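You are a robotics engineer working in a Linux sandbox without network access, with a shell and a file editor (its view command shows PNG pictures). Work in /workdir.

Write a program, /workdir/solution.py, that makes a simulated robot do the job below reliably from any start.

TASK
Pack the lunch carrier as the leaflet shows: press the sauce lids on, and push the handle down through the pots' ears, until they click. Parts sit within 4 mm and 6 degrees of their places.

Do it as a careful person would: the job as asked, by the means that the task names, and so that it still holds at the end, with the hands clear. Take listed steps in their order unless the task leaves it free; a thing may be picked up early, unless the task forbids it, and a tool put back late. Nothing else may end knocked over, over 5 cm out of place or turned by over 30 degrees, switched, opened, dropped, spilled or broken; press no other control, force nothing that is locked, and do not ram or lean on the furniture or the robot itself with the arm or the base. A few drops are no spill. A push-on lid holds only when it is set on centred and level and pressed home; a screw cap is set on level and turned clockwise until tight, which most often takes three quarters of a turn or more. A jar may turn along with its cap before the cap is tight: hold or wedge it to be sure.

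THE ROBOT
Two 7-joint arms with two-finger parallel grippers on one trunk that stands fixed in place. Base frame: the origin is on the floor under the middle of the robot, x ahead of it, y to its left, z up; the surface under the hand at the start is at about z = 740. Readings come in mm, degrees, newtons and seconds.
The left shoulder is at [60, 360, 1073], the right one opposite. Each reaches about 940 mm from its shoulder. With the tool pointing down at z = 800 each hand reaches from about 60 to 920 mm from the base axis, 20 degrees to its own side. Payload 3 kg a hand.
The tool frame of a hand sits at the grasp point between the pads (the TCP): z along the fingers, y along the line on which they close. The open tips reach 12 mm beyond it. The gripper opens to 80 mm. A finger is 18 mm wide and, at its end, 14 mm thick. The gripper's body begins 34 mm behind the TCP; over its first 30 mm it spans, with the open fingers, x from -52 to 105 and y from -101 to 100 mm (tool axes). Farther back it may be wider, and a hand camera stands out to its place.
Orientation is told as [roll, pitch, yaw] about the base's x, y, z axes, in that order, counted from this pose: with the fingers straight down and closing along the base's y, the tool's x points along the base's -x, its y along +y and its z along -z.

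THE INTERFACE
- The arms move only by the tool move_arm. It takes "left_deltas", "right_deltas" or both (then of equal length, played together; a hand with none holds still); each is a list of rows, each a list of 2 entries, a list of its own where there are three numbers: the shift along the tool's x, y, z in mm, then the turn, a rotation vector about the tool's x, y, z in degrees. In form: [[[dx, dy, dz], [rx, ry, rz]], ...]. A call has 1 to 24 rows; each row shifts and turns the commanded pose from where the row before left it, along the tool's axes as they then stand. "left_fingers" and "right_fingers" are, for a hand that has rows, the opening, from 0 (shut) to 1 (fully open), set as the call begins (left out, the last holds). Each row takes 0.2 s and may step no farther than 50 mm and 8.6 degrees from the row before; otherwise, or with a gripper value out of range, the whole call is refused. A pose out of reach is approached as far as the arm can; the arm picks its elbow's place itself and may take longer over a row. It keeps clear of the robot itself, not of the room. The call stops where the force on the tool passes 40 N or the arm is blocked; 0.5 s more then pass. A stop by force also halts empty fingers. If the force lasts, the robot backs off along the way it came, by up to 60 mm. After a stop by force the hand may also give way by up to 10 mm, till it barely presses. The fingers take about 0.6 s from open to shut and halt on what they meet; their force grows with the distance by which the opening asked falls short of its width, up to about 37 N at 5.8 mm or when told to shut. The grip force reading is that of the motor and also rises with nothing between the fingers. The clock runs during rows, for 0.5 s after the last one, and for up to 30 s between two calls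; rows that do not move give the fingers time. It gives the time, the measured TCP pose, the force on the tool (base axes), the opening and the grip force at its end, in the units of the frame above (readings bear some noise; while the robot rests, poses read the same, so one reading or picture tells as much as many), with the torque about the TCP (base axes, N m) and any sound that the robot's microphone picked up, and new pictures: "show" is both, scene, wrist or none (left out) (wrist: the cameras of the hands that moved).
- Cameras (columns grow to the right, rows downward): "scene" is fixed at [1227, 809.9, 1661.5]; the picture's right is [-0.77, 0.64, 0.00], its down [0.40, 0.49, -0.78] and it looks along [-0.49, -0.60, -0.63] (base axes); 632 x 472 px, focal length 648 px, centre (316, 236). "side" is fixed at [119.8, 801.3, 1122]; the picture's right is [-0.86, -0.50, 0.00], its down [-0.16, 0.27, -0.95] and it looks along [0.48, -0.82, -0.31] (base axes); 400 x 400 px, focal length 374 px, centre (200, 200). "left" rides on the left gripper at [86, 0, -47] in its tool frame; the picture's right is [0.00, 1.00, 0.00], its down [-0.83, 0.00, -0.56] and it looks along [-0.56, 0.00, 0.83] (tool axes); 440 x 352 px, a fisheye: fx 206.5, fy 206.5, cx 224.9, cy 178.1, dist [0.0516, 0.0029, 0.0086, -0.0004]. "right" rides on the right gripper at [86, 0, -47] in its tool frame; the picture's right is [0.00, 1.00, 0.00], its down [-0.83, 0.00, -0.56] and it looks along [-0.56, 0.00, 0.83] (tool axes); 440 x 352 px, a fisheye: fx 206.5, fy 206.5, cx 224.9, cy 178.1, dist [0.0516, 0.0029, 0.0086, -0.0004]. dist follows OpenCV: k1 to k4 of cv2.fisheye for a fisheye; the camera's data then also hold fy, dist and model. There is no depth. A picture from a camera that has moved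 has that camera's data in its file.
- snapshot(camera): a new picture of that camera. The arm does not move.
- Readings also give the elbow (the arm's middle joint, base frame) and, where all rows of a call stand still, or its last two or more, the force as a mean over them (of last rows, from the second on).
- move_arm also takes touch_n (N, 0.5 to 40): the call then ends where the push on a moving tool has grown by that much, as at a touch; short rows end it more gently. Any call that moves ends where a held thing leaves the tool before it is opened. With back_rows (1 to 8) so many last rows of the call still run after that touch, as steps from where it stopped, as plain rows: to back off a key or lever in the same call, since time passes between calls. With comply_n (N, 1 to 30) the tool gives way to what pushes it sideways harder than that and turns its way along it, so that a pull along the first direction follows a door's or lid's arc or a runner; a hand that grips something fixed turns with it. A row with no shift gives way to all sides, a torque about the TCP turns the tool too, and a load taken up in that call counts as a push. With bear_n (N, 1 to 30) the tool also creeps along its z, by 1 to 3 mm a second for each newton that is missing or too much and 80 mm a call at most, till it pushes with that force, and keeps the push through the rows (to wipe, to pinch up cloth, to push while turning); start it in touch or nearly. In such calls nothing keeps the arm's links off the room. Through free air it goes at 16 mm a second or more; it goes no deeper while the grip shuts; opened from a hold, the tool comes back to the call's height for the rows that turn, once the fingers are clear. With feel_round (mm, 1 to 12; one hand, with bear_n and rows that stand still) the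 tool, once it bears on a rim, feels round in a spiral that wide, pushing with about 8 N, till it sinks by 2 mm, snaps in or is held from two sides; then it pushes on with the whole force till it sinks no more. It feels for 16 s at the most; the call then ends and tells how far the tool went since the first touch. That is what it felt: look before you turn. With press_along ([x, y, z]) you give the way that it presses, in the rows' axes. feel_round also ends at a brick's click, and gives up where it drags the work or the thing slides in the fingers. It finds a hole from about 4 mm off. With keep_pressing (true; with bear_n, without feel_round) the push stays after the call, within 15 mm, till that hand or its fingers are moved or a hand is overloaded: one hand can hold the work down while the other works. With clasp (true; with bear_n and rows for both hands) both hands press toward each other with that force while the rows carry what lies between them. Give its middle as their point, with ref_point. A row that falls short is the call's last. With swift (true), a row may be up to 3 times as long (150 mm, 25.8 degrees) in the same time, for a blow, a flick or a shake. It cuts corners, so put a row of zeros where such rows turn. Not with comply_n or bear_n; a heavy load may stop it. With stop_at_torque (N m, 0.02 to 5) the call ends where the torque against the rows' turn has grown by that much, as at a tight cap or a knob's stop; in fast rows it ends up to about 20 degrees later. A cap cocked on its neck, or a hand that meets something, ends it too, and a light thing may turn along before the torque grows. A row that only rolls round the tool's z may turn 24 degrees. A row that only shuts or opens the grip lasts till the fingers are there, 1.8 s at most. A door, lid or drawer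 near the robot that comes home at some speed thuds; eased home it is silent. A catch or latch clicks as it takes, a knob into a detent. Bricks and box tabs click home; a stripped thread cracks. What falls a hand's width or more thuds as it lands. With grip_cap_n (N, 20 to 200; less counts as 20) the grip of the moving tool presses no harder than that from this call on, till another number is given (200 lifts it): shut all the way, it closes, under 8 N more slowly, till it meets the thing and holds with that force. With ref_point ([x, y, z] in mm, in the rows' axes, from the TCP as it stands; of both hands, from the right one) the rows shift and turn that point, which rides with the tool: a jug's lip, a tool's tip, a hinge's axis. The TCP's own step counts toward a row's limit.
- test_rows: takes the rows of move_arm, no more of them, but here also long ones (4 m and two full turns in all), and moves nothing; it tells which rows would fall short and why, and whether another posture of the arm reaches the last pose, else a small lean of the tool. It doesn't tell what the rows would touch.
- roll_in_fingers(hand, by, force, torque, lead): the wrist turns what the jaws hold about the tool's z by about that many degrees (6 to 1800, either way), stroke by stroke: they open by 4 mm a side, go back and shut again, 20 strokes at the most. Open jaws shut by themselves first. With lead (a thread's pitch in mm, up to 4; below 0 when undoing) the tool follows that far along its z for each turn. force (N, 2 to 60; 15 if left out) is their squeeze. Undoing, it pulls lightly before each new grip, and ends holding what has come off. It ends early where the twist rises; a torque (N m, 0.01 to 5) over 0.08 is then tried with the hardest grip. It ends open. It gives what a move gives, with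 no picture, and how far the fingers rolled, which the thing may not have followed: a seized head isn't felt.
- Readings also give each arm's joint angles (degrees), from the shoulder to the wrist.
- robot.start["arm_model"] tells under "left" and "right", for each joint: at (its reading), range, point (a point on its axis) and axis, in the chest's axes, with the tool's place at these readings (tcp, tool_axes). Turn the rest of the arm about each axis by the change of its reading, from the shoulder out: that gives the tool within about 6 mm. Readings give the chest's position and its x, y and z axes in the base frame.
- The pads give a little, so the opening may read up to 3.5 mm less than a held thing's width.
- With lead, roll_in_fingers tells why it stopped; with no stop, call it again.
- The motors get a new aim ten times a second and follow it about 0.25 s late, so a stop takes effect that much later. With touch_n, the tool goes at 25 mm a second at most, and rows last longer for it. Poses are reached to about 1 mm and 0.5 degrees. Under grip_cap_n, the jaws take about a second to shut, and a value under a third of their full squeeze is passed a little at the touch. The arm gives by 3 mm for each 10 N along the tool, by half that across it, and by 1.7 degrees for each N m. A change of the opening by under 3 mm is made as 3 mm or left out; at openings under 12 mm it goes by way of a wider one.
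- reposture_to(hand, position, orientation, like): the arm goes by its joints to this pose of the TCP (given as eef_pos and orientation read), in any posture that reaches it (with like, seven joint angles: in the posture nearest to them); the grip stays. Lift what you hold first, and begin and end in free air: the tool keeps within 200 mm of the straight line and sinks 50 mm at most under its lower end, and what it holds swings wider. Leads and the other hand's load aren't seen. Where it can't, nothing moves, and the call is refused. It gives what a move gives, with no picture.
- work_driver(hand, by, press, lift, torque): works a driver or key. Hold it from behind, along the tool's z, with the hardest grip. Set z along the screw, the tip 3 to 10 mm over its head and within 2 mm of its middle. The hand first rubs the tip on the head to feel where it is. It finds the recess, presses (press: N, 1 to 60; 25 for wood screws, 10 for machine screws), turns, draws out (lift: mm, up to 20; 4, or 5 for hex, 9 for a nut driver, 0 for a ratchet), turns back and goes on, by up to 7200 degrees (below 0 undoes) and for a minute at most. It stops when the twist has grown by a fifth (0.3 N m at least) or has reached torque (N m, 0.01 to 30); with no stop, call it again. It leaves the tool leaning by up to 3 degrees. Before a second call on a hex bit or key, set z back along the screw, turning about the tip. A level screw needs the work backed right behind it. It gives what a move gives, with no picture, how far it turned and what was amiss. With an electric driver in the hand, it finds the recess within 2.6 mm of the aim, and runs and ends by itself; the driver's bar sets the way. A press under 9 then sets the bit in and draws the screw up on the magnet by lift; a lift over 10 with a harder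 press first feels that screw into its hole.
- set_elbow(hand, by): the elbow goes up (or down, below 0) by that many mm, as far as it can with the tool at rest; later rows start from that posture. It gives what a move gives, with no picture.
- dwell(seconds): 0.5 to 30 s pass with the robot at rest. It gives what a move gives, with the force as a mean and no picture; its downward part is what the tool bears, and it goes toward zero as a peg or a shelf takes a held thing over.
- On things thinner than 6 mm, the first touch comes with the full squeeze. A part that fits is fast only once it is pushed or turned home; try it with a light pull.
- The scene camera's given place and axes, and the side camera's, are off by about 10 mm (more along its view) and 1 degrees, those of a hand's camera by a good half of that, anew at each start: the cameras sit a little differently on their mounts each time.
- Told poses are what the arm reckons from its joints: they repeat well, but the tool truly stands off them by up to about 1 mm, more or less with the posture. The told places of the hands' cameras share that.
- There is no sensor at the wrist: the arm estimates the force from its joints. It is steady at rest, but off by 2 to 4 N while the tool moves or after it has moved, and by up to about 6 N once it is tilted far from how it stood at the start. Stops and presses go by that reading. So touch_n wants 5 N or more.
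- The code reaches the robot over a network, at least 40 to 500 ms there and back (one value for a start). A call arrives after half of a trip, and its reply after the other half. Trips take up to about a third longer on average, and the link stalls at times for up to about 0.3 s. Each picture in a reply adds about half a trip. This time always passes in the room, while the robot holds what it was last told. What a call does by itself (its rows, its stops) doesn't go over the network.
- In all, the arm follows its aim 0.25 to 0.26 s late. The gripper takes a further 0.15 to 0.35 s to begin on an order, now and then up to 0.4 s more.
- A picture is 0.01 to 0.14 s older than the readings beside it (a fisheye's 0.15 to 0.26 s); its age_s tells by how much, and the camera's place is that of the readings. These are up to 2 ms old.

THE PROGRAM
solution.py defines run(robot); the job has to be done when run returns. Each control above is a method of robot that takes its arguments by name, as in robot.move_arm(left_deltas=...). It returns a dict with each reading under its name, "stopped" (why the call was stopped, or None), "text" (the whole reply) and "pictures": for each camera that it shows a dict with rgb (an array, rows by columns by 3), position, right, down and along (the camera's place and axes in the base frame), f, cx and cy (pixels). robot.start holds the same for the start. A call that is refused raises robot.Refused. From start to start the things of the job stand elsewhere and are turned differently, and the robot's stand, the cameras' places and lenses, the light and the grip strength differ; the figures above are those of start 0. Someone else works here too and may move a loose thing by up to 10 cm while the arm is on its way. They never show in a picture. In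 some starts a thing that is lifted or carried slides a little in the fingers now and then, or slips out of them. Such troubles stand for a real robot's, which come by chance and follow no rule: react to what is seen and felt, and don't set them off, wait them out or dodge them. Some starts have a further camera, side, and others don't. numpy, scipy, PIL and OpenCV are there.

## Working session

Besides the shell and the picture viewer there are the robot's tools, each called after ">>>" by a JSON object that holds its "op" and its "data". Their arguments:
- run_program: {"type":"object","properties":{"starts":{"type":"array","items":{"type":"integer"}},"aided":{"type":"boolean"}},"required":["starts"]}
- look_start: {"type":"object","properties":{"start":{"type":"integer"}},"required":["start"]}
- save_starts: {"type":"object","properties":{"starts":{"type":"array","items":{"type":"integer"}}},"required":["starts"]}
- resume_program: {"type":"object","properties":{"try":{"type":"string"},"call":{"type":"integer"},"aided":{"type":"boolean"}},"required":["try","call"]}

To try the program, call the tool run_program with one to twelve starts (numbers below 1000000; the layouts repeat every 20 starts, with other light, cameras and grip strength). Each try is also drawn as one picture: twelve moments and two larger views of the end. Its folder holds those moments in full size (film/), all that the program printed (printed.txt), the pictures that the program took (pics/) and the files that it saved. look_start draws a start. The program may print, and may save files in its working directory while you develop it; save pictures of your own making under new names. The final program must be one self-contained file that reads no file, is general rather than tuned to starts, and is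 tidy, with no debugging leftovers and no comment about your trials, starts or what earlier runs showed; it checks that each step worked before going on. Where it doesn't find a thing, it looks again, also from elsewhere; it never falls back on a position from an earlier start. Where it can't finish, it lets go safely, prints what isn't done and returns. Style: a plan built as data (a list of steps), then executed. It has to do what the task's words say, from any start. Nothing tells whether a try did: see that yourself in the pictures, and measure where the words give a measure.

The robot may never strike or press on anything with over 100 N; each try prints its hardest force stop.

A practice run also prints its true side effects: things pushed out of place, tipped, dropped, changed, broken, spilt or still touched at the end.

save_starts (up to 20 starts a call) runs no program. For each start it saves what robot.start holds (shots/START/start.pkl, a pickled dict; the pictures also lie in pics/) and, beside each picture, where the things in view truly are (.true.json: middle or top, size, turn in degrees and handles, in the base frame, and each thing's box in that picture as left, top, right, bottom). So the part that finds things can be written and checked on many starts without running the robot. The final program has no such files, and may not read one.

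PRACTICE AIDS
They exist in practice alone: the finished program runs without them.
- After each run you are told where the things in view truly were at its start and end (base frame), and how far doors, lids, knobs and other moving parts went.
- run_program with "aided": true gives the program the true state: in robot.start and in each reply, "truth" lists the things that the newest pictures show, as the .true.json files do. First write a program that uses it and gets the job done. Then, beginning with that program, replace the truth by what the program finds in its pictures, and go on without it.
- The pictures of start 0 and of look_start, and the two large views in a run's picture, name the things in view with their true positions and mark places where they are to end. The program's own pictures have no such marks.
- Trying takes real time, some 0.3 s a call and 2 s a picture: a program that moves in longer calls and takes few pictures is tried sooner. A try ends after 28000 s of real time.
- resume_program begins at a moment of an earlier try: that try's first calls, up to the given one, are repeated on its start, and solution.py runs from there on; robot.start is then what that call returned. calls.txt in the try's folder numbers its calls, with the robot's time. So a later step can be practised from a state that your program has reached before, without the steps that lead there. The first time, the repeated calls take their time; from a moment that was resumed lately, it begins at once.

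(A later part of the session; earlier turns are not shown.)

>>> {"op": "run_program", "data": {"starts": [1221,1222,1224,1225,1227,1228,1230,1232,1233,1235,1237,1239], "aided": true}}

```text
start 1221: the program ran to its end; ended at 1063 s after 517 calls; force stops 1, the hardest at 40 N; side effects: none; picture: runs/037_start1221/film.png
truly, at the start (base frame, mm): blue carrier pot middle [640.0, -100.0, 773.0], turned -90.0 degrees; yellow carrier pot middle [683.0, 75.0, 773.0], turned -90.0 degrees; green carrier pot middle [469.0, 10.0, 773.0], turned 89.0 degrees; red carrier lid middle [751.0, 260.0, 763.0], turned 180.0 degrees; boiled potato middle [816.0, -444.0, 756.0], turned -4.0 degrees; corn cob slice middle [779.0, -367.0, 753.0], turned -13.0 degrees; boiled potato middle [718.0, -294.0, 764.0], turned -40.0 degrees; corn cob slice middle [550.0, -280.0, 761.0], turned 88.0 degrees; boiled potato middle [647.0, -225.0, 764.0], turned 10.0 degrees; corn cob slice middle [499.0, -195.0, 761.0], turned 28.0 degrees; boiled potato middle [646.0, -293.0, 764.0], turned 60.0 degrees; corn cob slice middle [491.0, -324.0, 761.0], turned 170.0 degrees; chilli sauce cup middle [526.0, 342.0, 759.0], turned -164.0 degrees; chilli sauce cup middle [560.0, 210.0, 762.0], turned -90.0 degrees; sauce cup lid middle [447.0, 331.0, 749.0], turned -49.0 degrees; sauce cup lid middle [629.0, 331.0, 752.0], turned 11.0 degrees
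truly, at the end (base frame, mm): blue carrier pot middle [640.0, -98.0, 773.0], turned -90.0 degrees; yellow carrier pot middle [640.0, -98.0, 818.0], turned -90.0 degrees; green carrier pot middle [639.0, -99.0, 863.0], turned 90.0 degrees; red carrier lid middle [641.0, -98.0, 898.0], turned 150.0 degrees; boiled potato middle [668.0, -125.0, 769.0], turned 28.0 degrees; corn cob slice middle [613.0, -125.0, 811.0], turned -43.0 degrees; boiled potato middle [612.0, -125.0, 769.0], turned -130.0 degrees; corn cob slice middle [613.0, -73.0, 811.0], turned 132.0 degrees; boiled potato middle [668.0, -71.0, 769.0], turned -35.0 degrees; corn cob slice middle [667.0, -73.0, 811.0], turned -1.0 degrees; boiled potato middle [613.0, -70.0, 769.0], turned 150.0 degrees; corn cob slice middle [666.0, -126.0, 811.0], turned 15.0 degrees; chilli sauce cup middle [640.0, -128.0, 857.0], turned -149.0 degrees; chilli sauce cup middle [639.0, -69.0, 857.0], turned 12.0 degrees; sauce cup lid middle [639.0, -69.0, 870.0], turned -95.0 degrees; sauce cup lid middle [640.0, -128.0, 870.0], turned 40.0 degrees
a corn slice into each quarter of the yellow pot: INJECTED
a corn slice into each quarter of the yellow pot: the right hand did not arrive: stopped in row 10 (right hand): the force on the tool passed its limit at 40 N (the readings are from after the stop); the commanded pose is now the measured one
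a sauce cup into each ring of the green pot: INJECTED
a lid pressed onto each sauce cup: no hand can get at a sauce lid
The lunch carrier is packed.

start 1222: the program ran to its end; ended at 668 s after 340 calls; force stops 0; side effects: none; picture: runs/037_start1222/film.png
truly, at the start (base frame, mm): blue carrier pot middle [678.0, -46.0, 773.0], turned 178.0 degrees; yellow carrier pot middle [682.0, 124.0, 773.0], turned -90.0 degrees; green carrier pot middle [521.0, 124.0, 773.0], turned -90.0 degrees; red carrier lid middle [752.0, 321.0, 763.0], turned 107.0 degrees; boiled potato middle [536.0, -275.0, 764.0], turned 166.0 degrees; corn cob slice middle [647.0, -204.0, 761.0], turned 160.0 degrees; boiled potato middle [717.0, -245.0, 764.0], turned -40.0 degrees; corn cob slice middle [633.0, -279.0, 761.0], turned 178.0 degrees; boiled potato middle [528.0, -55.0, 764.0], turned -2.0 degrees; corn cob slice middle [481.0, -220.0, 761.0], turned 91.0 degrees; boiled potato middle [818.0, -301.0, 756.0], turned -87.0 degrees; corn cob slice middle [763.0, -373.0, 759.0], turned 21.0 degrees; chilli sauce cup middle [560.0, 334.0, 762.0], turned -90.0 degrees; chilli sauce cup middle [549.0, 268.0, 762.0], turned 86.0 degrees; sauce cup lid middle [456.0, 371.0, 751.0], turned 2.0 degrees; sauce cup lid middle [464.0, 242.0, 752.0], turned -178.0 degrees
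truly, at the end (base frame, mm): blue carrier pot middle [678.0, -46.0, 773.0], turned 177.0 degrees; yellow carrier pot middle [678.0, -46.0, 818.0], turned 178.0 degrees; green carrier pot middle [679.0, -45.0, 863.0], turned 178.0 degrees; red carrier lid middle [752.0, 321.0, 763.0], turned 107.0 degrees; boiled potato middle [706.0, -19.0, 769.0], turned 119.0 degrees; corn cob slice middle [704.0, -74.0, 811.0], turned -174.0 degrees; boiled potato middle [651.0, -18.0, 769.0], turned 77.0 degrees; corn cob slice middle [653.0, -18.0, 811.0], turned -139.0 degrees; boiled potato middle [703.0, -74.0, 769.0], turned 11.0 degrees; corn cob slice middle [650.0, -72.0, 811.0], turned 60.0 degrees; boiled potato middle [650.0, -73.0, 769.0], turned -75.0 degrees; corn cob slice middle [707.0, -20.0, 811.0], turned 46.0 degrees; chilli sauce cup middle [560.0, 334.0, 762.0], turned -90.0 degrees; chilli sauce cup middle [576.0, 235.0, 762.0], turned -19.0 degrees; sauce cup lid middle [456.0, 371.0, 751.0], turned 2.0 degrees; sauce cup lid middle [464.0, 242.0, 752.0], turned -178.0 degrees
a corn slice into each quarter of the yellow pot: the corn slice can't be made out from near
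a corn slice into each quarter of the yellow pot: the right hand did not arrive: stopped in row 6 (right hand): the held thing left the tool; the commanded pose is now the measured one
a sauce cup into each ring of the green pot: the left hand did not arrive: out of reach
a sauce cup into each ring of the green pot: the left hand did not arrive: out of reach
a sauce cup into each ring of the green pot: the left hand did not arrive: out of reach
a sauce cup into each ring of the green pot: the left hand did not arrive: out of reach
a sauce cup into each ring of the green pot: the left hand did not arrive: out of reach
a sauce cup into each ring of the green pot: the left hand did not arrive: out of reach
a sauce cup into each ring of the green pot: the left hand did not arrive: out of reach
a sauce cup into each ring of the green pot: the left hand did not arrive: out of reach
a sauce cup into each ring of the green pot: the left hand did not arrive: out of reach
a sauce cup into each ring of the green pot: the left hand did not arrive: out of reach
a sauce cup into each ring of the green pot: the left hand did not arrive: out of reach
a sauce cup into each ring of the green pot: the left hand did not arrive: out of reach
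a sauce cup into each ring of the green pot: the left hand did not arrive: out of reach
a sauce cup into each ring of the green pot: the left hand did not arrive: out of reach
a sauce cup into each ring of the green pot: the left hand did not arrive: out of reach
a sauce cup into each ring of the green pot: the left hand did not arrive: out of reach
Not done: a sauce cup into each ring of the green pot; a lid pressed onto each sauce cup; the red lid onto the green pot; the handle pushed through the ears. Reason: the left hand did not arrive: out of reach.
The hands could not be cleared: the left hand did not arrive: out of reach

start 1224: the program ran to its end; ended at 1204 s after 538 calls; force stops 0; side effects: none; picture: runs/037_start1224/film.png
truly, at the start (base frame, mm): blue carrier pot middle [640.0, -150.0, 773.0], turned -90.0 degrees; yellow carrier pot middle [683.0, 25.0, 773.0], turned -90.0 degrees; green carrier pot middle [486.0, -11.0, 773.0], turned 92.0 degrees; red carrier lid middle [699.0, 295.0, 762.0], turned 2.0 degrees; boiled potato middle [718.0, -276.0, 764.0], turned -90.0 degrees; corn cob slice middle [559.0, -323.0, 761.0], turned 151.0 degrees; boiled potato middle [779.0, -449.0, 756.0], turned 172.0 degrees; corn cob slice middle [472.0, -399.0, 761.0], turned -17.0 degrees; boiled potato middle [647.0, -275.0, 764.0], turned 10.0 degrees; corn cob slice middle [475.0, -253.0, 761.0], turned 77.0 degrees; boiled potato middle [706.0, -362.0, 764.0], turned -116.0 degrees; corn cob slice middle [640.0, -358.0, 761.0], turned -59.0 degrees; chilli sauce cup middle [560.0, 235.0, 762.0], turned -90.0 degrees; chilli sauce cup middle [560.0, 160.0, 762.0], turned -90.0 degrees; sauce cup lid middle [480.0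, 275.0, 752.0], turned -134.0 degrees; sauce cup lid middle [485.0, 160.0, 752.0], turned -90.0 degrees
truly, at the end (base frame, mm): blue carrier pot middle [641.0, -150.0, 773.0], turned -90.0 degrees; yellow carrier pot middle [640.0, -150.0, 818.0], turned -90.0 degrees; green carrier pot middle [640.0, -151.0, 863.0], turned 90.0 degrees; red carrier lid middle [640.0, -152.0, 898.0], turned -73.0 degrees; boiled potato middle [614.0, -177.0, 769.0], turned -165.0 degrees; corn cob slice middle [665.0, -177.0, 816.0], turned 41.0 degrees; boiled potato middle [668.0, -177.0, 769.0], turned -53.0 degrees; corn cob slice middle [613.0, -177.0, 811.0], turned 29.0 degrees; boiled potato middle [669.0, -123.0, 769.0], turned -5.0 degrees; corn cob slice middle [667.0, -124.0, 811.0], turned -13.0 degrees; boiled potato middle [613.0, -124.0, 769.0], turned -15.0 degrees; corn cob slice middle [612.0, -123.0, 811.0], turned 16.0 degrees; chilli sauce cup middle [639.0, -121.0, 857.0], turned 68.0 degrees; chilli sauce cup middle [640.0, -182.0, 857.0], turned -150.0 degrees; sauce cup lid middle [639.0, -121.0, 870.0], turned -140.0 degrees; sauce cup lid middle [640.0, -182.0, 870.0], turned -90.0 degrees
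a corn slice into each quarter of the yellow pot: INJECTED
a corn slice into each quarter of the yellow pot: the corn slice is not where it was set
a sauce cup into each ring of the green pot: INJECTED
a lid pressed onto each sauce cup: the left hand did not arrive: out of reach
The lunch carrier is packed.

start 1225: the program ran to its end; ended at 1058 s after 487 calls; force stops 0; side effects: none; picture: runs/037_start1225/film.png
truly, at the start (base frame, mm): blue carrier pot middle [640.0, -150.0, 773.0], turned -90.0 degrees; yellow carrier pot middle [683.0, 25.0, 773.0], turned -90.0 degrees; green carrier pot middle [522.0, 25.0, 773.0], turned -90.0 degrees; red carrier lid middle [709.0, 261.0, 763.0], turned 79.0 degrees; boiled potato middle [821.0, -419.0, 756.0], turned 61.0 degrees; corn cob slice middle [560.0, -275.0, 761.0], turned -90.0 degrees; boiled potato middle [718.0, -344.0, 764.0], turned -40.0 degrees; corn cob slice middle [497.0, -334.0, 761.0], turned 28.0 degrees; boiled potato middle [647.0, -275.0, 764.0], turned 10.0 degrees; corn cob slice middle [494.0, -248.0, 761.0], turned 14.0 degrees; boiled potato middle [565.0, -332.0, 764.0], turned 88.0 degrees; corn cob slice middle [467.0, -444.0, 761.0], turned -114.0 degrees; chilli sauce cup middle [553.0, 299.0, 754.0], turned 54.0 degrees; chilli sauce cup middle [560.0, 160.0, 762.0], turned -90.0 degrees; sauce cup lid middle [472.0, 260.0, 752.0], turned 18.0 degrees; sauce cup lid middle [485.0, 160.0, 752.0], turned -90.0 degrees
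truly, at the end (base frame, mm): blue carrier pot middle [640.0, -150.0, 773.0], turned -90.0 degrees; yellow carrier pot middle [639.0, -150.0, 818.0], turned -90.0 degrees; green carrier pot middle [641.0, -151.0, 863.0], turned -90.0 degrees; red carrier lid middle [640.0, -151.0, 898.0], turned 49.0 degrees; boiled potato middle [666.0, -177.0, 769.0], turned 105.0 degrees; corn cob slice middle [667.0, -123.0, 811.0], turned -81.0 degrees; boiled potato middle [613.0, -178.0, 769.0], turned 48.0 degrees; corn cob slice middle [665.0, -178.0, 811.0], turned -179.0 degrees; boiled potato middle [669.0, -123.0, 769.0], turned -35.0 degrees; corn cob slice middle [613.0, -178.0, 811.0], turned 29.0 degrees; boiled potato middle [612.0, -122.0, 769.0], turned 103.0 degrees; corn cob slice middle [612.0, -123.0, 811.0], turned -85.0 degrees; chilli sauce cup middle [639.0, -122.0, 857.0], turned 130.0 degrees; chilli sauce cup middle [640.0, -180.0, 857.0], turned -164.0 degrees; sauce cup lid middle [639.0, -122.0, 870.0], turned 3.0 degrees; sauce cup lid middle [640.0, -180.0, 870.0], turned -90.0 degrees
a potato into each quarter of the blue pot: the fingers missed the potato
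a corn slice into each quarter of the yellow pot: INJECTED
a corn slice into each quarter of the yellow pot: the corn slice is not where it was seen
a sauce cup into each ring of the green pot: INJECTED
The lunch carrier is packed.

start 1227: the program ran to its end; ended at 1000 s after 456 calls; force stops 0; side effects: none; picture: runs/037_start1227/film.png
truly, at the start (base frame, mm): blue carrier pot middle [640.0, -50.0, 773.0], turned -90.0 degrees; yellow carrier pot middle [683.0, 125.0, 773.0], turned -90.0 degrees; green carrier pot middle [474.0, 105.0, 773.0], turned -100.0 degrees; red carrier lid middle [694.0, 331.0, 763.0], turned -160.0 degrees; boiled potato middle [746.0, -219.0, 764.0], turned 153.0 degrees; corn cob slice middle [560.0, -175.0, 761.0], turned -90.0 degrees; boiled potato middle [776.0, -390.0, 757.0], turned -25.0 degrees; corn cob slice middle [560.0, -243.0, 761.0], turned -90.0 degrees; boiled potato middle [647.0, -175.0, 764.0], turned 10.0 degrees; corn cob slice middle [462.0, -144.0, 761.0], turned -42.0 degrees; boiled potato middle [646.0, -243.0, 764.0], turned 60.0 degrees; corn cob slice middle [460.0, -306.0, 761.0], turned -98.0 degrees; chilli sauce cup middle [476.0, 399.0, 754.0], turned 2.0 degrees; chilli sauce cup middle [568.0, 293.0, 762.0], turned -19.0 degrees; sauce cup lid middle [485.0, 335.0, 752.0], turned -90.0 degrees; sauce cup lid middle [485.0, 260.0, 752.0], turned -90.0 degrees
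truly, at the end (base frame, mm): blue carrier pot middle [640.0, -50.0, 773.0], turned -90.0 degrees; yellow carrier pot middle [639.0, -51.0, 818.0], turned -90.0 degrees; green carrier pot middle [639.0, -51.0, 863.0], turned -90.0 degrees; red carrier lid middle [640.0, -51.0, 898.0], turned 170.0 degrees; boiled potato middle [615.0, -76.0, 769.0], turned 63.0 degrees; corn cob slice middle [667.0, -24.0, 811.0], turned -90.0 degrees; boiled potato middle [612.0, -24.0, 769.0], turned 111.0 degrees; corn cob slice middle [612.0, -24.0, 811.0], turned -31.0 degrees; corn cob slice middle [613.0, -79.0, 811.0], turned -41.0 degrees; boiled potato middle [666.0, -77.0, 769.0], turned 90.0 degrees; corn cob slice middle [666.0, -79.0, 811.0], turned 170.0 degrees; chilli sauce cup middle [638.0, -81.0, 857.0], turned 16.0 degrees; chilli sauce cup middle [640.0, -21.0, 857.0], turned -34.0 degrees; sauce cup lid middle [638.0, -81.0, 870.0], turned -135.0 degrees; sauce cup lid middle [640.0, -21.0, 870.0], turned -121.0 degrees; carrier handle middle [640.0, -50.0, 862.0], turned -90.0 degrees
a corn slice into each quarter of the yellow pot: INJECTED
a corn slice into each quarter of the yellow pot: the fingers missed the corn slice
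a sauce cup into each ring of the green pot: INJECTED
The lunch carrier is packed.

start 1228: the program ran to its end; ended at 1093 s after 551 calls; force stops 0; side effects: none; picture: runs/037_start1228/film.png
truly, at the start (base frame, mm): blue carrier pot middle [642.0, -269.0, 773.0], turned -90.0 degrees; yellow carrier pot middle [684.0, -94.0, 773.0], turned -90.0 degrees; green carrier pot middle [523.0, -95.0, 773.0], turned -90.0 degrees; red carrier lid middle [733.0, 157.0, 763.0], turned -47.0 degrees; boiled potato middle [785.0, -578.0, 756.0], turned 69.0 degrees; corn cob slice middle [563.0, -394.0, 761.0], turned -90.0 degrees; boiled potato middle [698.0, -479.0, 764.0], turned 116.0 degrees; corn cob slice middle [727.0, -392.0, 761.0], turned 64.0 degrees; boiled potato middle [531.0, -239.0, 764.0], turned 81.0 degrees; corn cob slice middle [491.0, -395.0, 761.0], turned -90.0 degrees; boiled potato middle [631.0, -466.0, 764.0], turned 39.0 degrees; corn cob slice middle [473.0, -504.0, 761.0], turned 179.0 degrees; chilli sauce cup middle [559.0, 116.0, 762.0], turned -90.0 degrees; chilli sauce cup middle [560.0, 41.0, 762.0], turned -90.0 degrees; sauce cup lid middle [477.0, 179.0, 749.0], turned 42.0 degrees; sauce cup lid middle [484.0, 86.0, 752.0], turned 132.0 degrees
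truly, at the end (base frame, mm): blue carrier pot middle [643.0, -267.0, 773.0], turned -89.0 degrees; yellow carrier pot middle [643.0, -265.0, 818.0], turned -89.0 degrees; green carrier pot middle [643.0, -265.0, 863.0], turned -89.0 degrees; red carrier lid middle [643.0, -264.0, 898.0], turned -107.0 degrees; boiled potato middle [614.0, -241.0, 769.0], turned -170.0 degrees; corn cob slice middle [615.0, -238.0, 811.0], turned 16.0 degrees; boiled potato middle [615.0, -292.0, 769.0], turned 72.0 degrees; corn cob slice middle [670.0, -292.0, 811.0], turned 65.0 degrees; boiled potato middle [669.0, -238.0, 769.0], turned 95.0 degrees; corn cob slice middle [670.0, -238.0, 811.0], turned -164.0 degrees; boiled potato middle [671.0, -293.0, 769.0], turned -5.0 degrees; corn cob slice middle [617.0, -292.0, 811.0], turned 150.0 degrees; chilli sauce cup middle [643.0, -295.0, 857.0], turned -164.0 degrees; sauce cup lid middle [644.0, -236.0, 870.0], turned 58.0 degrees; sauce cup lid middle [643.0, -295.0, 870.0], turned 132.0 degrees; carrier handle middle [643.0, -267.0, 862.0], turned -89.0 degrees
a corn slice into each quarter of the yellow pot: INJECTED
a sauce cup into each ring of the green pot: the right hand did not arrive: stopped in row 5 (right hand): the held thing left the tool; the commanded pose is now the measured one
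the handle pushed through the ears: the handle does not go down to its place
The lunch carrier is packed.

start 1230: the program ran to its end; ended at 1211 s after 589 calls; force stops 0; side effects: none; picture: runs/037_start1230/film.png
truly, at the start (base frame, mm): blue carrier pot middle [640.0, -200.0, 773.0], turned -90.0 degrees; yellow carrier pot middle [683.0, -25.0, 773.0], turned -90.0 degrees; green carrier pot middle [522.0, -25.0, 773.0], turned -90.0 degrees; red carrier lid middle [679.0, 193.0, 763.0], turned 164.0 degrees; boiled potato middle [747.0, -292.0, 764.0], turned 57.0 degrees; corn cob slice middle [602.0, -405.0, 761.0], turned 102.0 degrees; boiled potato middle [669.0, -358.0, 764.0], turned -1.0 degrees; corn cob slice middle [755.0, -525.0, 761.0], turned -168.0 degrees; boiled potato middle [583.0, -323.0, 764.0], turned -37.0 degrees; corn cob slice middle [469.0, -458.0, 761.0], turned -6.0 degrees; boiled potato middle [485.0, -298.0, 764.0], turned 9.0 degrees; corn cob slice middle [488.0, -366.0, 761.0], turned -21.0 degrees; chilli sauce cup middle [560.0, 185.0, 762.0], turned -90.0 degrees; chilli sauce cup middle [560.0, 110.0, 762.0], turned -90.0 degrees; sauce cup lid middle [478.0, 234.0, 751.0], turned 72.0 degrees; sauce cup lid middle [468.0, 148.0, 752.0], turned -66.0 degrees
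truly, at the end (base frame, mm): blue carrier pot middle [640.0, -200.0, 773.0], turned -90.0 degrees; yellow carrier pot middle [639.0, -200.0, 818.0], turned -90.0 degrees; green carrier pot middle [641.0, -201.0, 863.0], turned -90.0 degrees; red carrier lid middle [641.0, -200.0, 898.0], turned 106.0 degrees; boiled potato middle [668.0, -226.0, 769.0], turned 57.0 degrees; corn cob slice middle [613.0, -173.0, 811.0], turned 176.0 degrees; boiled potato middle [669.0, -172.0, 769.0], turned -25.0 degrees; corn cob slice middle [668.0, -231.0, 816.0], turned -151.0 degrees; boiled potato middle [613.0, -173.0, 769.0], turned 39.0 degrees; corn cob slice middle [613.0, -227.0, 811.0], turned 39.0 degrees; boiled potato middle [613.0, -227.0, 769.0], turned 9.0 degrees; corn cob slice middle [667.0, -173.0, 811.0], turned -96.0 degrees; chilli sauce cup middle [640.0, -231.0, 857.0], turned -179.0 degrees; chilli sauce cup middle [640.0, -171.0, 857.0], turned -41.0 degrees; sauce cup lid middle [640.0, -171.0, 870.0], turned 81.0 degrees; sauce cup lid middle [640.0, -231.0, 870.0], turned -65.0 degrees
a potato into each quarter of the blue pot: the fingers missed the potato
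a potato into each quarter of the blue pot: the right hand did not arrive: stopped in row 5 (right hand): the held thing left the tool; the commanded pose is now the measured one
a potato into each quarter of the blue pot: the right hand did not arrive: stopped in row 6 (right hand): the held thing left the tool; the commanded pose is now the measured one
a corn slice into each quarter of the yellow pot: INJECTED
a sauce cup into each ring of the green pot: INJECTED
The lunch carrier is packed.

start 1232: the program ran to its end; ended at 869 s after 416 calls; force stops 0; side effects: none; picture: runs/037_start1232/film.png
truly, at the start (base frame, mm): blue carrier pot middle [640.0, -50.0, 773.0], turned -90.0 degrees; yellow carrier pot middle [683.0, 125.0, 773.0], turned -90.0 degrees; green carrier pot middle [522.0, 125.0, 773.0], turned -90.0 degrees; red carrier lid middle [751.0, 317.0, 763.0], turned 174.0 degrees; boiled potato middle [731.0, -172.0, 764.0], turned 95.0 degrees; corn cob slice middle [560.0, -175.0, 761.0], turned -90.0 degrees; boiled potato middle [756.0, -333.0, 764.0], turned -119.0 degrees; corn cob slice middle [560.0, -243.0, 761.0], turned -90.0 degrees; boiled potato middle [647.0, -175.0, 764.0], turned 10.0 degrees; corn cob slice middle [463.0, -201.0, 761.0], turned 37.0 degrees; boiled potato middle [688.0, -243.0, 764.0], turned -84.0 degrees; corn cob slice middle [465.0, -318.0, 761.0], turned 142.0 degrees; chilli sauce cup middle [569.0, 392.0, 759.0], turned -63.0 degrees; chilli sauce cup middle [604.0, 262.0, 762.0], turned 58.0 degrees; sauce cup lid middle [490.0, 350.0, 752.0], turned 152.0 degrees; sauce cup lid middle [436.0, 260.0, 751.0], turned -104.0 degrees
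truly, at the end (base frame, mm): blue carrier pot middle [640.0, -50.0, 773.0], turned -90.0 degrees; yellow carrier pot middle [639.0, -50.0, 818.0], turned -90.0 degrees; green carrier pot middle [639.0, -50.0, 863.0], turned -90.0 degrees; red carrier lid middle [640.0, -50.0, 898.0], turned 128.0 degrees; boiled potato middle [614.0, -77.0, 769.0], turned 5.0 degrees; corn cob slice middle [612.0, -24.0, 811.0], turned -15.0 degrees; boiled potato middle [667.0, -77.0, 769.0], turned -104.0 degrees; corn cob slice middle [612.0, -78.0, 811.0], turned -89.0 degrees; boiled potato middle [668.0, -23.0, 769.0], turned -35.0 degrees; corn cob slice middle [666.0, -23.0, 811.0], turned -54.0 degrees; boiled potato middle [614.0, -24.0, 769.0], turned -8.0 degrees; corn cob slice middle [667.0, -78.0, 811.0], turned -98.0 degrees; chilli sauce cup middle [639.0, -21.0, 857.0], turned -66.0 degrees; chilli sauce cup middle [639.0, -81.0, 857.0], turned 34.0 degrees; sauce cup lid middle [639.0, -22.0, 872.0], turned 131.0 degrees; sauce cup lid middle [639.0, -81.0, 870.0], turned 165.0 degrees
a corn slice into each quarter of the yellow pot: the fingers missed the corn slice
a sauce cup into each ring of the green pot: INJECTED
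The lunch carrier is packed.

start 1233: the program ran to its end; ended at 1174 s after 539 calls; force stops 0; side effects: none; picture: runs/037_start1233/film.png
truly, at the start (base frame, mm): blue carrier pot middle [640.0, -150.0, 773.0], turned -90.0 degrees; yellow carrier pot middle [683.0, 25.0, 773.0], turned -90.0 degrees; green carrier pot middle [522.0, 25.0, 773.0], turned -90.0 degrees; red carrier lid middle [773.0, 209.0, 762.0], turned -29.0 degrees; boiled potato middle [828.0, -447.0, 758.0], turned -169.0 degrees; corn cob slice middle [470.0, -429.0, 761.0], turned -4.0 degrees; boiled potato middle [736.0, -310.0, 764.0], turned -128.0 degrees; corn cob slice middle [558.0, -320.0, 761.0], turned -123.0 degrees; boiled potato middle [647.0, -275.0, 764.0], turned 10.0 degrees; corn cob slice middle [496.0, -245.0, 761.0], turned 53.0 degrees; boiled potato middle [646.0, -343.0, 764.0], turned 60.0 degrees; corn cob slice middle [474.0, -340.0, 761.0], turned -143.0 degrees; chilli sauce cup middle [564.0, 289.0, 759.0], turned -22.0 degrees; chilli sauce cup middle [560.0, 160.0, 762.0], turned -90.0 degrees; sauce cup lid middle [468.0, 277.0, 752.0], turned 80.0 degrees; sauce cup lid middle [478.0, 176.0, 752.0], turned 140.0 degrees
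truly, at the end (base frame, mm): blue carrier pot middle [641.0, -150.0, 773.0], turned -90.0 degrees; yellow carrier pot middle [640.0, -151.0, 818.0], turned -90.0 degrees; green carrier pot middle [641.0, -151.0, 863.0], turned -90.0 degrees; red carrier lid middle [642.0, -150.0, 898.0], turned -25.0 degrees; boiled potato middle [666.0, -178.0, 769.0], turned -138.0 degrees; corn cob slice middle [668.0, -179.0, 811.0], turned -61.0 degrees; boiled potato middle [613.0, -176.0, 769.0], turned 158.0 degrees; corn cob slice middle [613.0, -124.0, 811.0], turned -63.0 degrees; boiled potato middle [668.0, -122.0, 769.0], turned 38.0 degrees; corn cob slice middle [668.0, -124.0, 811.0], turned 23.0 degrees; boiled potato middle [613.0, -123.0, 769.0], turned 149.0 degrees; corn cob slice middle [613.0, -178.0, 811.0], turned -114.0 degrees; chilli sauce cup middle [642.0, -122.0, 857.0], turned -21.0 degrees; chilli sauce cup middle [640.0, -180.0, 857.0], turned -133.0 degrees; sauce cup lid middle [640.0, -180.0, 870.0], turned 59.0 degrees; sauce cup lid middle [642.0, -122.0, 870.0], turned 108.0 degrees
a potato into each quarter of the blue pot: the right hand did not arrive: stopped in row 7 (right hand): the held thing left the tool; the commanded pose is now the measured one
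a corn slice into each quarter of the yellow pot: INJECTED
a sauce cup into each ring of the green pot: INJECTED
the red lid onto the green pot: the left hand did not arrive: stopped in row 4 (left hand): the held thing left the tool; the commanded pose is now the measured one
The lunch carrier is packed.

start 1235: the program ran to its end; ended at 837 s after 415 calls; force stops 0; side effects: none; picture: runs/037_start1235/film.png
truly, at the start (base frame, mm): blue carrier pot middle [640.0, -50.0, 773.0], turned -90.0 degrees; yellow carrier pot middle [683.0, 125.0, 773.0], turned -90.0 degrees; green carrier pot middle [522.0, 125.0, 773.0], turned -90.0 degrees; red carrier lid middle [748.0, 370.0, 763.0], turned -25.0 degrees; boiled potato middle [718.0, -176.0, 764.0], turned -90.0 degrees; corn cob slice middle [554.0, -279.0, 761.0], turned -92.0 degrees; boiled potato middle [718.0, -243.0, 764.0], turned -40.0 degrees; corn cob slice middle [771.0, -336.0, 757.0], turned -61.0 degrees; boiled potato middle [620.0, -170.0, 764.0], turned -59.0 degrees; corn cob slice middle [488.0, -175.0, 761.0], turned -90.0 degrees; boiled potato middle [646.0, -242.0, 764.0], turned 60.0 degrees; corn cob slice middle [488.0, -243.0, 761.0], turned -90.0 degrees; chilli sauce cup middle [566.0, 393.0, 758.0], turned -6.0 degrees; chilli sauce cup middle [555.0, 301.0, 762.0], turned -161.0 degrees; sauce cup lid middle [495.0, 396.0, 749.0], turned -169.0 degrees; sauce cup lid middle [440.0, 262.0, 752.0], turned -125.0 degrees
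truly, at the end (base frame, mm): blue carrier pot middle [640.0, -50.0, 773.0], turned -90.0 degrees; yellow carrier pot middle [639.0, -51.0, 818.0], turned -90.0 degrees; green carrier pot middle [640.0, -50.0, 863.0], turned -90.0 degrees; red carrier lid middle [641.0, -50.0, 898.0], turned -84.0 degrees; boiled potato middle [613.0, -77.0, 769.0], turned -180.0 degrees; corn cob slice middle [612.0, -23.0, 811.0], turned -47.0 degrees; boiled potato middle [667.0, -77.0, 769.0], turned -25.0 degrees; corn cob slice middle [612.0, -78.0, 811.0], turned -165.0 degrees; boiled potato middle [668.0, -23.0, 769.0], turned -89.0 degrees; corn cob slice middle [667.0, -24.0, 811.0], turned -165.0 degrees; boiled potato middle [612.0, -22.0, 769.0], turned 149.0 degrees; corn cob slice middle [664.0, -75.0, 816.0], turned -145.0 degrees; chilli sauce cup middle [641.0, -80.0, 857.0], turned -70.0 degrees; chilli sauce cup middle [642.0, -20.0, 857.0], turned -177.0 degrees; sauce cup lid middle [641.0, -80.0, 870.0], turned 167.0 degrees; sauce cup lid middle [642.0, -20.0, 870.0], turned 127.0 degrees
a corn slice into each quarter of the yellow pot: INJECTED
a sauce cup into each ring of the green pot: INJECTED
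The lunch carrier is packed.

start 1237: the program ran to its end; ended at 1005 s after 422 calls; force stops 0; side effects: none; picture: runs/037_start1237/film.png
truly, at the start (base frame, mm): blue carrier pot middle [587.0, -205.0, 773.0], turned -172.0 degrees; yellow carrier pot middle [684.0, -20.0, 773.0], turned -90.0 degrees; green carrier pot middle [490.0, -24.0, 773.0], turned -92.0 degrees; red carrier lid middle [739.0, 199.0, 763.0], turned 61.0 degrees; boiled potato middle [745.0, -312.0, 764.0], turned -22.0 degrees; corn cob slice middle [516.0, -395.0, 761.0], turned -146.0 degrees; boiled potato middle [741.0, -376.0, 764.0], turned -113.0 degrees; corn cob slice middle [477.0, -499.0, 761.0], turned 176.0 degrees; boiled potato middle [649.0, -321.0, 764.0], turned 10.0 degrees; corn cob slice middle [571.0, -327.0, 761.0], turned 130.0 degrees; boiled potato middle [623.0, -411.0, 764.0], turned -160.0 degrees; corn cob slice middle [777.0, -489.0, 757.0], turned -168.0 degrees; chilli sauce cup middle [551.0, 231.0, 762.0], turned -61.0 degrees; chilli sauce cup middle [560.0, 114.0, 762.0], turned -90.0 degrees; sauce cup lid middle [461.0, 215.0, 752.0], turned 60.0 degrees; sauce cup lid middle [485.0, 113.0, 752.0], turned -90.0 degrees
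truly, at the end (base frame, mm): blue carrier pot middle [587.0, -205.0, 773.0], turned -172.0 degrees; yellow carrier pot middle [587.0, -206.0, 818.0], turned -172.0 degrees; green carrier pot middle [588.0, -205.0, 863.0], turned -172.0 degrees; red carrier lid middle [587.0, -205.0, 898.0], turned 24.0 degrees; boiled potato middle [557.0, -182.0, 769.0], turned 61.0 degrees; corn cob slice middle [617.0, -228.0, 811.0], turned -32.0 degrees; boiled potato middle [565.0, -235.0, 769.0], turned -165.0 degrees; corn cob slice middle [610.0, -176.0, 811.0], turned 139.0 degrees; boiled potato middle [619.0, -229.0, 769.0], turned -132.0 degrees; corn cob slice middle [555.0, -183.0, 811.0], turned -162.0 degrees; boiled potato middle [612.0, -176.0, 769.0], turned -167.0 degrees; corn cob slice middle [563.0, -237.0, 811.0], turned 80.0 degrees; chilli sauce cup middle [559.0, -210.0, 857.0], turned 156.0 degrees; chilli sauce cup middle [616.0, -201.0, 857.0], turned -127.0 degrees; sauce cup lid middle [559.0, -210.0, 870.0], turned -6.0 degrees; sauce cup lid middle [616.0, -201.0, 870.0], turned 174.0 degrees
a potato into each quarter of the blue pot: the fingers missed the potato
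a corn slice into each quarter of the yellow pot: INJECTED
a sauce cup into each ring of the green pot: the left hand did not arrive: out of reach
The lunch carrier is packed.

start 1239: the program ran to its end; ended at 1440 s after 631 calls; force stops 0; side effects: none; picture: runs/037_start1239/film.png
truly, at the start (base frame, mm): blue carrier pot middle [640.0, -250.0, 773.0], turned -90.0 degrees; yellow carrier pot middle [683.0, -75.0, 773.0], turned -90.0 degrees; green carrier pot middle [522.0, -75.0, 773.0], turned -90.0 degrees; red carrier lid middle [696.0, 197.0, 762.0], turned 49.0 degrees; boiled potato middle [720.0, -472.0, 764.0], turned 163.0 degrees; corn cob slice middle [560.0, -375.0, 761.0], turned -90.0 degrees; boiled potato middle [851.0, -534.0, 756.0], turned 130.0 degrees; corn cob slice middle [560.0, -443.0, 761.0], turned -90.0 degrees; boiled potato middle [647.0, -375.0, 764.0], turned 10.0 degrees; corn cob slice middle [480.0, -390.0, 761.0], turned 34.0 degrees; boiled potato middle [715.0, -390.0, 764.0], turned -56.0 degrees; corn cob slice middle [620.0, -439.0, 761.0], turned 6.0 degrees; chilli sauce cup middle [557.0, 162.0, 762.0], turned -113.0 degrees; chilli sauce cup middle [682.0, 44.0, 762.0], turned 101.0 degrees; sauce cup lid middle [477.0, 147.0, 752.0], turned -134.0 degrees; sauce cup lid middle [430.0, 50.0, 750.0], turned -152.0 degrees
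truly, at the end (base frame, mm): blue carrier pot middle [640.0, -250.0, 773.0], turned -90.0 degrees; yellow carrier pot middle [640.0, -249.0, 818.0], turned -90.0 degrees; green carrier pot middle [641.0, -251.0, 863.0], turned -90.0 degrees; red carrier lid middle [641.0, -249.0, 898.0], turned -41.0 degrees; boiled potato middle [667.0, -276.0, 769.0], turned -167.0 degrees; corn cob slice middle [667.0, -221.0, 811.0], turned -105.0 degrees; boiled potato middle [614.0, -224.0, 769.0], turned -81.0 degrees; corn cob slice middle [612.0, -223.0, 811.0], turned -15.0 degrees; boiled potato middle [668.0, -222.0, 769.0], turned -35.0 degrees; corn cob slice middle [615.0, -277.0, 811.0], turned 34.0 degrees; boiled potato middle [612.0, -277.0, 769.0], turned -146.0 degrees; corn cob slice middle [668.0, -277.0, 811.0], turned -136.0 degrees; chilli sauce cup middle [640.0, -282.0, 857.0], turned 171.0 degrees; chilli sauce cup middle [641.0, -221.0, 857.0], turned 75.0 degrees; sauce cup lid middle [640.0, -282.0, 870.0], turned -133.0 degrees; sauce cup lid middle [641.0, -221.0, 870.0], turned 134.0 degrees
a corn slice into each quarter of the yellow pot: INJECTED
a corn slice into each quarter of the yellow pot: the fingers missed the corn slice
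a corn slice into each quarter of the yellow pot: no loose corn slice is known
a sauce cup into each ring of the green pot: INJECTED
The lunch carrier is packed.
```

```bash
cd /workdir/dev; for s in 1221 1224 1225 1227 1228 1230 1233 1235 1237 1239; do echo == $s; grep -v '^   #' ../runs/037_start$s/log.txt | awk '/TAG topple \[?corn/{f=1} /TAG take .*green/{f=0} f' | grep "TOPPLED\|ROLL\|PRINT\|TOOK.*tilt [1-9][0-9]\|CHECK.*tilt [1-9][0-9]\|HOLD.*tilt [1-9][0-9]" | sed 's/  */ /g; s/corn slice//g; s/a  into each quarter of the yellow pot//' | cut -c1-150; done
```

```text
== 1221
PRINT : INJECTED
TOPPLED [ 626.8 -234.1 749.4]y-60.6t0.0 | true-est [0.2 0.1 3.6] tilt 90
ROLL 90 -> 64 right cost 54 [ 630.4 -229.5 748. ]y-0.0t0.0 pick [ 632.9 -234. 770.5]rpy[ 0. 40. -61.] put [ 555. -295.4 771.7]rpy[ 0. -25. 90.]
PRINT : the right hand did not arrive: stopped in row 10 (right hand): the force on the tool passed its limit at 40 N (the readings are from after the
TOPPLED [ 626.6 -233.8 749.6]y-63.1t0.0 | true-est [ 0.4 -0.2 3.4] tilt 90
ROLL 90 -> 66 right cost 50 [ 626.6 -233.8 749.6]y-63.1t0.0 pick [ 628.2 -236.8 773.3]rpy[ 0. -25. 117.] put [ 557.6 -287.5 770.5]rpy[ 0. 40. 60.]
TOOK True [ 626.1 -232.8 750. ]y-62.8t0.0 | true-est [-0.1 -1.2 28. ] tilt 90
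== 1224
PRINT : INJECTED
TOPPLED [ 706.1 -265.3 749.6]y88.9t0.0 | true-est [-0.1 1.3 3.4] tilt 90
ROLL 90 -> 90 right cost 113 [ 706.1 -265.3 749.6]y88.9t0.0 pick [ 706. -269.1 773.1]rpy[ 0. 28. -91.] put [ 555. -487.9 770.5]rpy[ 0. 40. 90.]
TOOK True [ 706.4 -264.5 748.8]y86.8t0.0 | true-est [-0.4 -0.5 29.2] tilt 90
TOOK True [ 555.5 -496.6 747.9]y60.0t0.0 | true-est [-0.5 -1.4 30.1] tilt 90
HOLD  slide 0.0 agree 0.40 used False | true-est [ 1.6 -1.5 5.4] tilt 90
PRINT : the  is not where it was set
CHECK  err [-5. -3. 2.4]y-0.5t7.6 agree 0.47 shift [-0.1 0.4] | true-est [ 0.3 -0.7 3.2] tilt 90
CHECK  err [-3.3 -3.3 0. ]y0.0t0.0 agree 0.51 shift [-0.5 0.9] | true-est [0.7 1.6 5.5] tilt 90
CHECK  err [-2.8 -1.6 0. ]y0.0t0.0 agree 0.47 shift [-0.8 1.3] | true-est [-1. 2.8 5.5] tilt 90
== 1225
PRINT : INJECTED
TOPPLED [ 647.7 -278.5 749.6]y105.7t0.0 | true-est [0.3 0.5 3.4] tilt 90
ROLL 90 -> 93 right cost 106 [ 647.7 -278.5 749.6]y105.7t0.0 pick [ 648.1 -280.1 773.9]rpy[ 0. -12. 106.] put [ 504.4 -295.4 771.7]rpy[ 0. -25. 135.]
TOOK True [ 647.6 -277.5 749.3]y113.6t0.0 | true-est [ 0.4 -0.5 28.7] tilt 90
PRINT : the  is not where it was seen
TOPPLED [ 498.7 -290.5 749.6]y-40.8t0.0 | true-est [1.3 1.5 3.4] tilt 90
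ROLL 90 -> 47 right cost 49 [ 498.7 -290.5 749.6]y-40.8t0.0 pick [ 501.2 -292.8 773.3]rpy[ 0. -25. 139.] put [ 554.6 -338.5 770.5]rpy[ 0. 40. 60.]
TOOK True [ 498. -289.4 749.7]y-39.0t0.0 | true-est [ 2. -0.6 28.3] tilt 90
== 1227
PRINT : INJECTED
TOPPLED [ 674. -172.1 750.2]y119.7t0.0 | true-est [-0. 1.1 2.8] tilt 90
ROLL 90 -> 96 right cost 103 [ 674. -172.1 750.2]y119.7t0.0 pick [ 674.8 -173.6 774.4]rpy[ -0. -12. 120.] put [ 481.7 -168.9 771.7]rpy[ 0. -25. 120.]
TOOK True [ 673.9 -170.1 749.8]y118.0t0.0 | true-est [ 0.1 -0.9 28.2] tilt 90
PRINT : the fingers missed the 
TOPPLED [ 478.6 -167.2 750.1]y-44.9t0.0 | true-est [0.4 0.2 2.9] tilt 90
ROLL 90 -> 50 right cost 49 [ 478.6 -167.2 750.1]y-44.9t0.0 pick [ 481. -169.6 773.8]rpy[ -0. -25. 135.] put [ 502.4 -211.5 770.5]rpy[ 0. 40. 120.]
TOOK True [ 478.3 -166.5 750.5]y-45.4t0.0 | true-est [-0.3 -0.5 27.5] tilt 90
== 1228
PRINT : INJECTED
TOPPLED [ 698.4 -450.8 750.3]y-98.7t0.0 | true-est [0.6 0.8 2.7] tilt 90
ROLL 90 -> 98 right cost 54 [ 698.4 -450.8 750.3]y-98.7t0.0 pick [ 697.6 -455.9 772.9]rpy[ 0. 40. -99.] put [ 478.3 -612.9 771.7]rpy[ -0. -25. 60.]
TOOK True [ 699.9 -450.3 750. ]y-100.1t0.0 | true-est [ 0.1 0.3 28. ] tilt 90
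== 1230
PRINT : INJECTED
TOPPLED [ 675.9 -314.9 750.3]y129.6t0.0 | true-est [ 0.1 -0.1 2.7] tilt 90
ROLL 90 -> 90 right cost 116 [ 675.9 -314.9 750.3]y129.6t0.0 pick [ 678. -317.5 773.9]rpy[ 0. -25. 130.] put [ 527.1 -542.7 771.7]rpy[ -0. -25. 30.]
TOOK True [ 675.1 -314.6 750.5]y129.3t0.0 | true-est [ 0.9 -0.4 28.5] tilt 90
TOOK True [ 532.6 -539.2 748. ]y45.0t0.0 | true-est [-3.6 -2.8 30. ] tilt 90
HOLD  slide 0.0 agree 0.63 used False | true-est [ 3.1 -3.2 5.5] tilt 90
CHECK  err [ 0.3 0.4 -0. ]y-0.0t0.0 agree 0.45 shift [-0.2 -0.4] | true-est [ 3.1 -3.7 5.4] tilt 90
== 1233
PRINT : INJECTED
TOPPLED [ 671.8 -273.9 750. ]y-44.6t0.0 | true-est [-0.8 0.9 3. ] tilt 90
ROLL 90 -> 50 right cost 54 [ 671.8 -273.9 750. ]y-44.6t0.0 pick [ 674.2 -276.2 773.6]rpy[ 0. -25. 135.] put [ 506.3 -335. 770.5]rpy[ 0. 40. 75.]
TOOK True [ 669.9 -271.2 748.5]y-39.4t0.0 | true-est [ 2.1 -1.8 29.5] tilt 90
== 1235
PRINT : INJECTED
TOOK True [ 768.2 -336.3 745.4]y148.7t17.4 | true-est [-1.1 0.5 24.2] tilt 18
TOOK True [ 663.2 -168.8 748.1]y105.0t0.0 | true-est [ 0.8 -2.2 29.9] tilt 90
HOLD  slide 0.0 agree 0.34 used False | true-est [-2.5 2.1 5.1] tilt 90
CHECK  err [-1. 0.3 0. ]y0.0t0.0 agree 0.50 shift [ 0.2 -0.7] | true-est [-2.1 3.5 5.7] tilt 90
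== 1237
TOOK False [ 773.2 -488.6 744.6]y0.0t14.8 | true-est [ 0.6 -1.2 -0.2] tilt 17
PRINT : INJECTED
TOOK True [ 772.4 -488.1 744.5]y164.1t19.3 | true-est [ 0.4 -0.4 24.2] tilt 17
== 1239
PRINT : INJECTED
TOPPLED [ 696.2 -350.1 750. ]y-67.1t0.0 | true-est [-0.2 0.1 3. ] tilt 90
PRINT : the fingers missed the 
PRINT : no loose  is known
TOPPLED [ 696. -350.3 750. ]y-68.3t0.0 | true-est [-0. 0.3 3. ] tilt 90
ROLL 90 -> 70 right cost 53 [ 696. -350.3 750. ]y-68.3t0.0 pick [ 697.3 -353.5 773.7]rpy[ 0. -25. 112.] put [ 481.3 -584. 770.5]rpy[ 0. 40. 75.]
TOOK True [ 695.7 -349.8 749.7]y-70.0t0.0 | true-est [ 0.3 -1.2 28.3] tilt 90
```

```bash
cd /workdir/dev; f=../runs/037_start1222/log.txt; n=$(grep -n "did not arrive: out" $f | head -1 | cut -d: -f1); sed -n "$((n-6)),$((n+10))p" $f | sed 's/  */ /g' | cut -c1-330; echo; f=../runs/037_start1224/log.txt; n=$(grep -n "did not arrive: out" $f | head -1 | cut -d: -f1); sed -n "$((n-6)),$((n+3))p" $f | sed 's/  */ /g' | cut -c1-330;  echo; f=../runs/037_start1221/log.txt; n=$(grep -n "PRINT.*40 N" $f | head -1 | cut -d: -f1); sed -n "$((n-9)),$((n+3))p" $f | sed 's/  */ /g' | cut -c1-250
```

```text
 #296 l t598 n5 {'grip_cap_n': 20.0, 'fingers': 0.0} [546.7, 265.6, 771.6] [-0.1, -25.0, 60.0] F [0.6, 0.6, -1.1] g 44.8 19.3
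 #297 l t600 n6 [546.8, 265.4, 796.4] [-0.2, -25.0, 60.0] F [1.3, -1.1, -0.6] g 44.8 19.2
TOOK True sauce cup[548.5 268.3 747.5]y-0.0t0.1 | true-est [-0.5 -0.3 25.5] tilt 0
 #298 l t606 n24 [572.9, 137.6, 867.0] [34.1, 3.5, -91.5] F [-0.1, -0.1, -2.4] g 44.8 19.3 J [-106 -31 123 135 -63 -10 1]
 #299 l t610 n16 [589.9, 54.1, 912.6] [0.1, 50.0, 168.1] F [0.4, 0.7, -0.5] g 44.8 19.0 J [-86 -55 106 133 -41 -33 -92]
 #300 l t612 n11 [590.0, 53.4, 841.3] [0.1, 49.9, 168.1] F [0.6, -0.1, -0.8] g 44.8 18.8 J [-101 -50 132 134 -4 -33 -131] left hand out of reach, approached as far as the arm can: row 7 (row 7: joint 6 at its end (1 is at the shoulder); short by 9.0 mm and 0.0 degrees)
PRINT a sauce cup into each ring of the green pot: the left hand did not arrive: out of reach
 #301 l t614 n6 [589.8, 53.8, 871.1] [0.1, 49.9, 168.1] F [0.4, -0.8, -1.7] g 44.8 19.0 J [ -98 -45 129 136 -6 -31 -132]
TAG aside [577. 234. 748.]y-105.0t0.0
 #302 l t619 n24 [574.3, 234.5, 818.7] [1.4, -24.7, -47.4] F [0.7, 1.4, -0.6] g 44.8 19.5
 #303 l t620 n1 [574.1, 236.8, 818.4] [0.0, -24.6, -45.0] F [0.5, 0.8, -1.5] g 44.8 18.6
 #304 l t621 n2 [573.7, 236.6, 792.7] [0.0, -24.6, -45.0] F [-0.4, -0.1, -0.4] g 44.8 19.1
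 #305 l t624 n9 {'touch_n': 7} [573.8, 237.4, 771.4] [0.0, -24.7, -45.0] F [-0.2, 1.5, 2.1] g 44.8 19.3
LOWER short -0.5 end [577. 234. 748.]y-105.0t0.0 is [576. 235.2 747.5]y-105.0t0.4
 #306 l t626 n5 {'fingers': 0.62} [573.8, 237.1, 770.5] [0.0, -24.7, -44.9] F [0.2, 1.1, 0.4] g 49.8 0.1
 #307 l t628 n6 [560.0, 249.9, 811.4] [0.1, -24.8, -45.0] F [-0.2, -1.2, -1.7] g 49.8 0.1
 #308 l t629 n5 {'fingers': 0.7} [560.0, 249.9, 811.4] [0.1, -24.8, -45.0] F [-0.3, -1.2, -1.6] g 55.7 0.1

 #444 l t995 n7 {'touch_n': 7} [480.3, 275.1, 760.6] [-0.2, -1.3, -74.9] F [-0.8, 2.1, 3.9] g 60.8 0.1
 #445 l t997 n5 {'grip_cap_n': 20.0, 'fingers': 0.0} [480.0, 274.9, 760.6] [-0.2, -1.2, -74.9] F [-0.7, 1.2, 6.1] g 50.2 17.7
 #446 l t999 n6 [479.7, 275.0, 784.1] [-0.3, -1.2, -74.9] F [0.7, 1.0, -0.9] g 50.2 17.7
TOOK True sauce lid[480.1 274.4 745.9]y-75.0t1.3 | true-est [-1.1 0.5 25.6] tilt 1
TAG set sauce lid
 #447 l t1003 n16 [578.3, -70.1, 943.7] [-0.1, -0.4, -87.5] F [0.9, 1.1, 0.1] g 50.2 17.3 left hand out of reach, approached as far as the arm can: row 13 (row 13: joint 1 at its end (1 is at the shoulder); short by 26.0 mm and 1.0 degrees)
PRINT a lid pressed onto each sauce cup: the left hand did not arrive: out of reach
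 #448 l t1005 n6 [579.0, -68.6, 973.7] [-0.2, -0.5, -87.0] F [-0.7, -0.2, 0.2] g 50.2 16.9
TAG aside [480. 232. 748.]y-45.0t0.0
 #449 l t1008 n12 [479.6, 231.8, 809.0] [0.3, 0.0, -45.0] F [0.3, 0.6, -0.2] g 50.2 17.6

 #240 r t476 n1 {'show': 'wrist'} [660.8, -78.9, 921.5] [0.1, 18.0, 44.9] F [-0.7, 0.1, 2.5] g 40.3 0.1
FOLLOW True yellow pot[ 639.7 -100.4 793.2]y90.0t0.2 moved [0.3 0.1] -0.2 agree 0.93 | true-est [ 0.2 -0.6 -0.2] tilt 0 yaw 0.0
CHECK corn slice err [ 0.4 -0.2 0. ]y0.0t0.0 agree 0.89 shift [ 0.1 -0.9] | true-est [-0. -0.1 0.3] tilt 0
STATE 240
ROLL 90 -> 64 right cost 54 corn slice[ 630.4 -229.5 748. ]y-0.0t0.0 pick [ 632.9 -234. 770.5]rpy[ 0. 40. -61.] put [ 555. -295.4 771.7]rpy[ 0. -25. 90.]
TAG take right cost 54 corn slice[ 630.4 -229.5 748. ]y-0.0t0.0 pick [ 632.9 -234. 770.5]rpy[ 0. 40. -61.] put [ 555. -295.4 771.7]rpy[ 0. -25. 90.]
 #241 r t483 n13 {'fingers': 0.58} [635.5, -228.7, 901.6] [0.0, 40.2, 0.0] F [-1.1, -0.2, 2.1] g 46.3 0.1 J [ 33 50 -33 75 26 103 -3]
 #242 r t484 n1 {'show': 'wrist'} [635.3, -229.4, 901.1] [-0.1, 40.2, 0.0] F [-1.0, -0.5, 1.9] g 46.3 0.1 J [ 33 50 -33 75 26 103 -3]
 #243 r t487 n10 {'fingers': 0.58} [649.6, -223.0, 836.1] [0.1, 40.5, 20.1] F [0.1, -0.9, 4.3] g 46.3 0.0 J [ 34 59 -31 68 18 99 -17] stops so far: 1, the hardest at 40 N stopped in row 10 (right hand): the force on the tool passed its limit at 40 N 
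PRINT a corn slice into each quarter of the yellow pot: the right hand did not arrive: stopped in row 10 (right hand): the force on the tool passed its limit at 40 N (the readings are from after the stop); the commanded pose is now the measured one
 #244 r t489 n5 {'fingers': 0.65} [650.0, -223.4, 836.5] [0.1, 40.5, 20.0] F [0.4, -2.0, 3.0] g 52.0 0.0 J [ 34 59 -31 68 18 99 -17] stops so far: 1, the hardest at 40 N
 #245 r t491 n6 [677.4, -213.4, 871.1] [-0.1, 40.3, 20.0] F [-0.2, -0.7, 2.3] g 52.3 0.0 J [ 30 64 -30 53 18 109 -15] stops so far: 1, the hardest at 40 N
TAG survey corn slice
```

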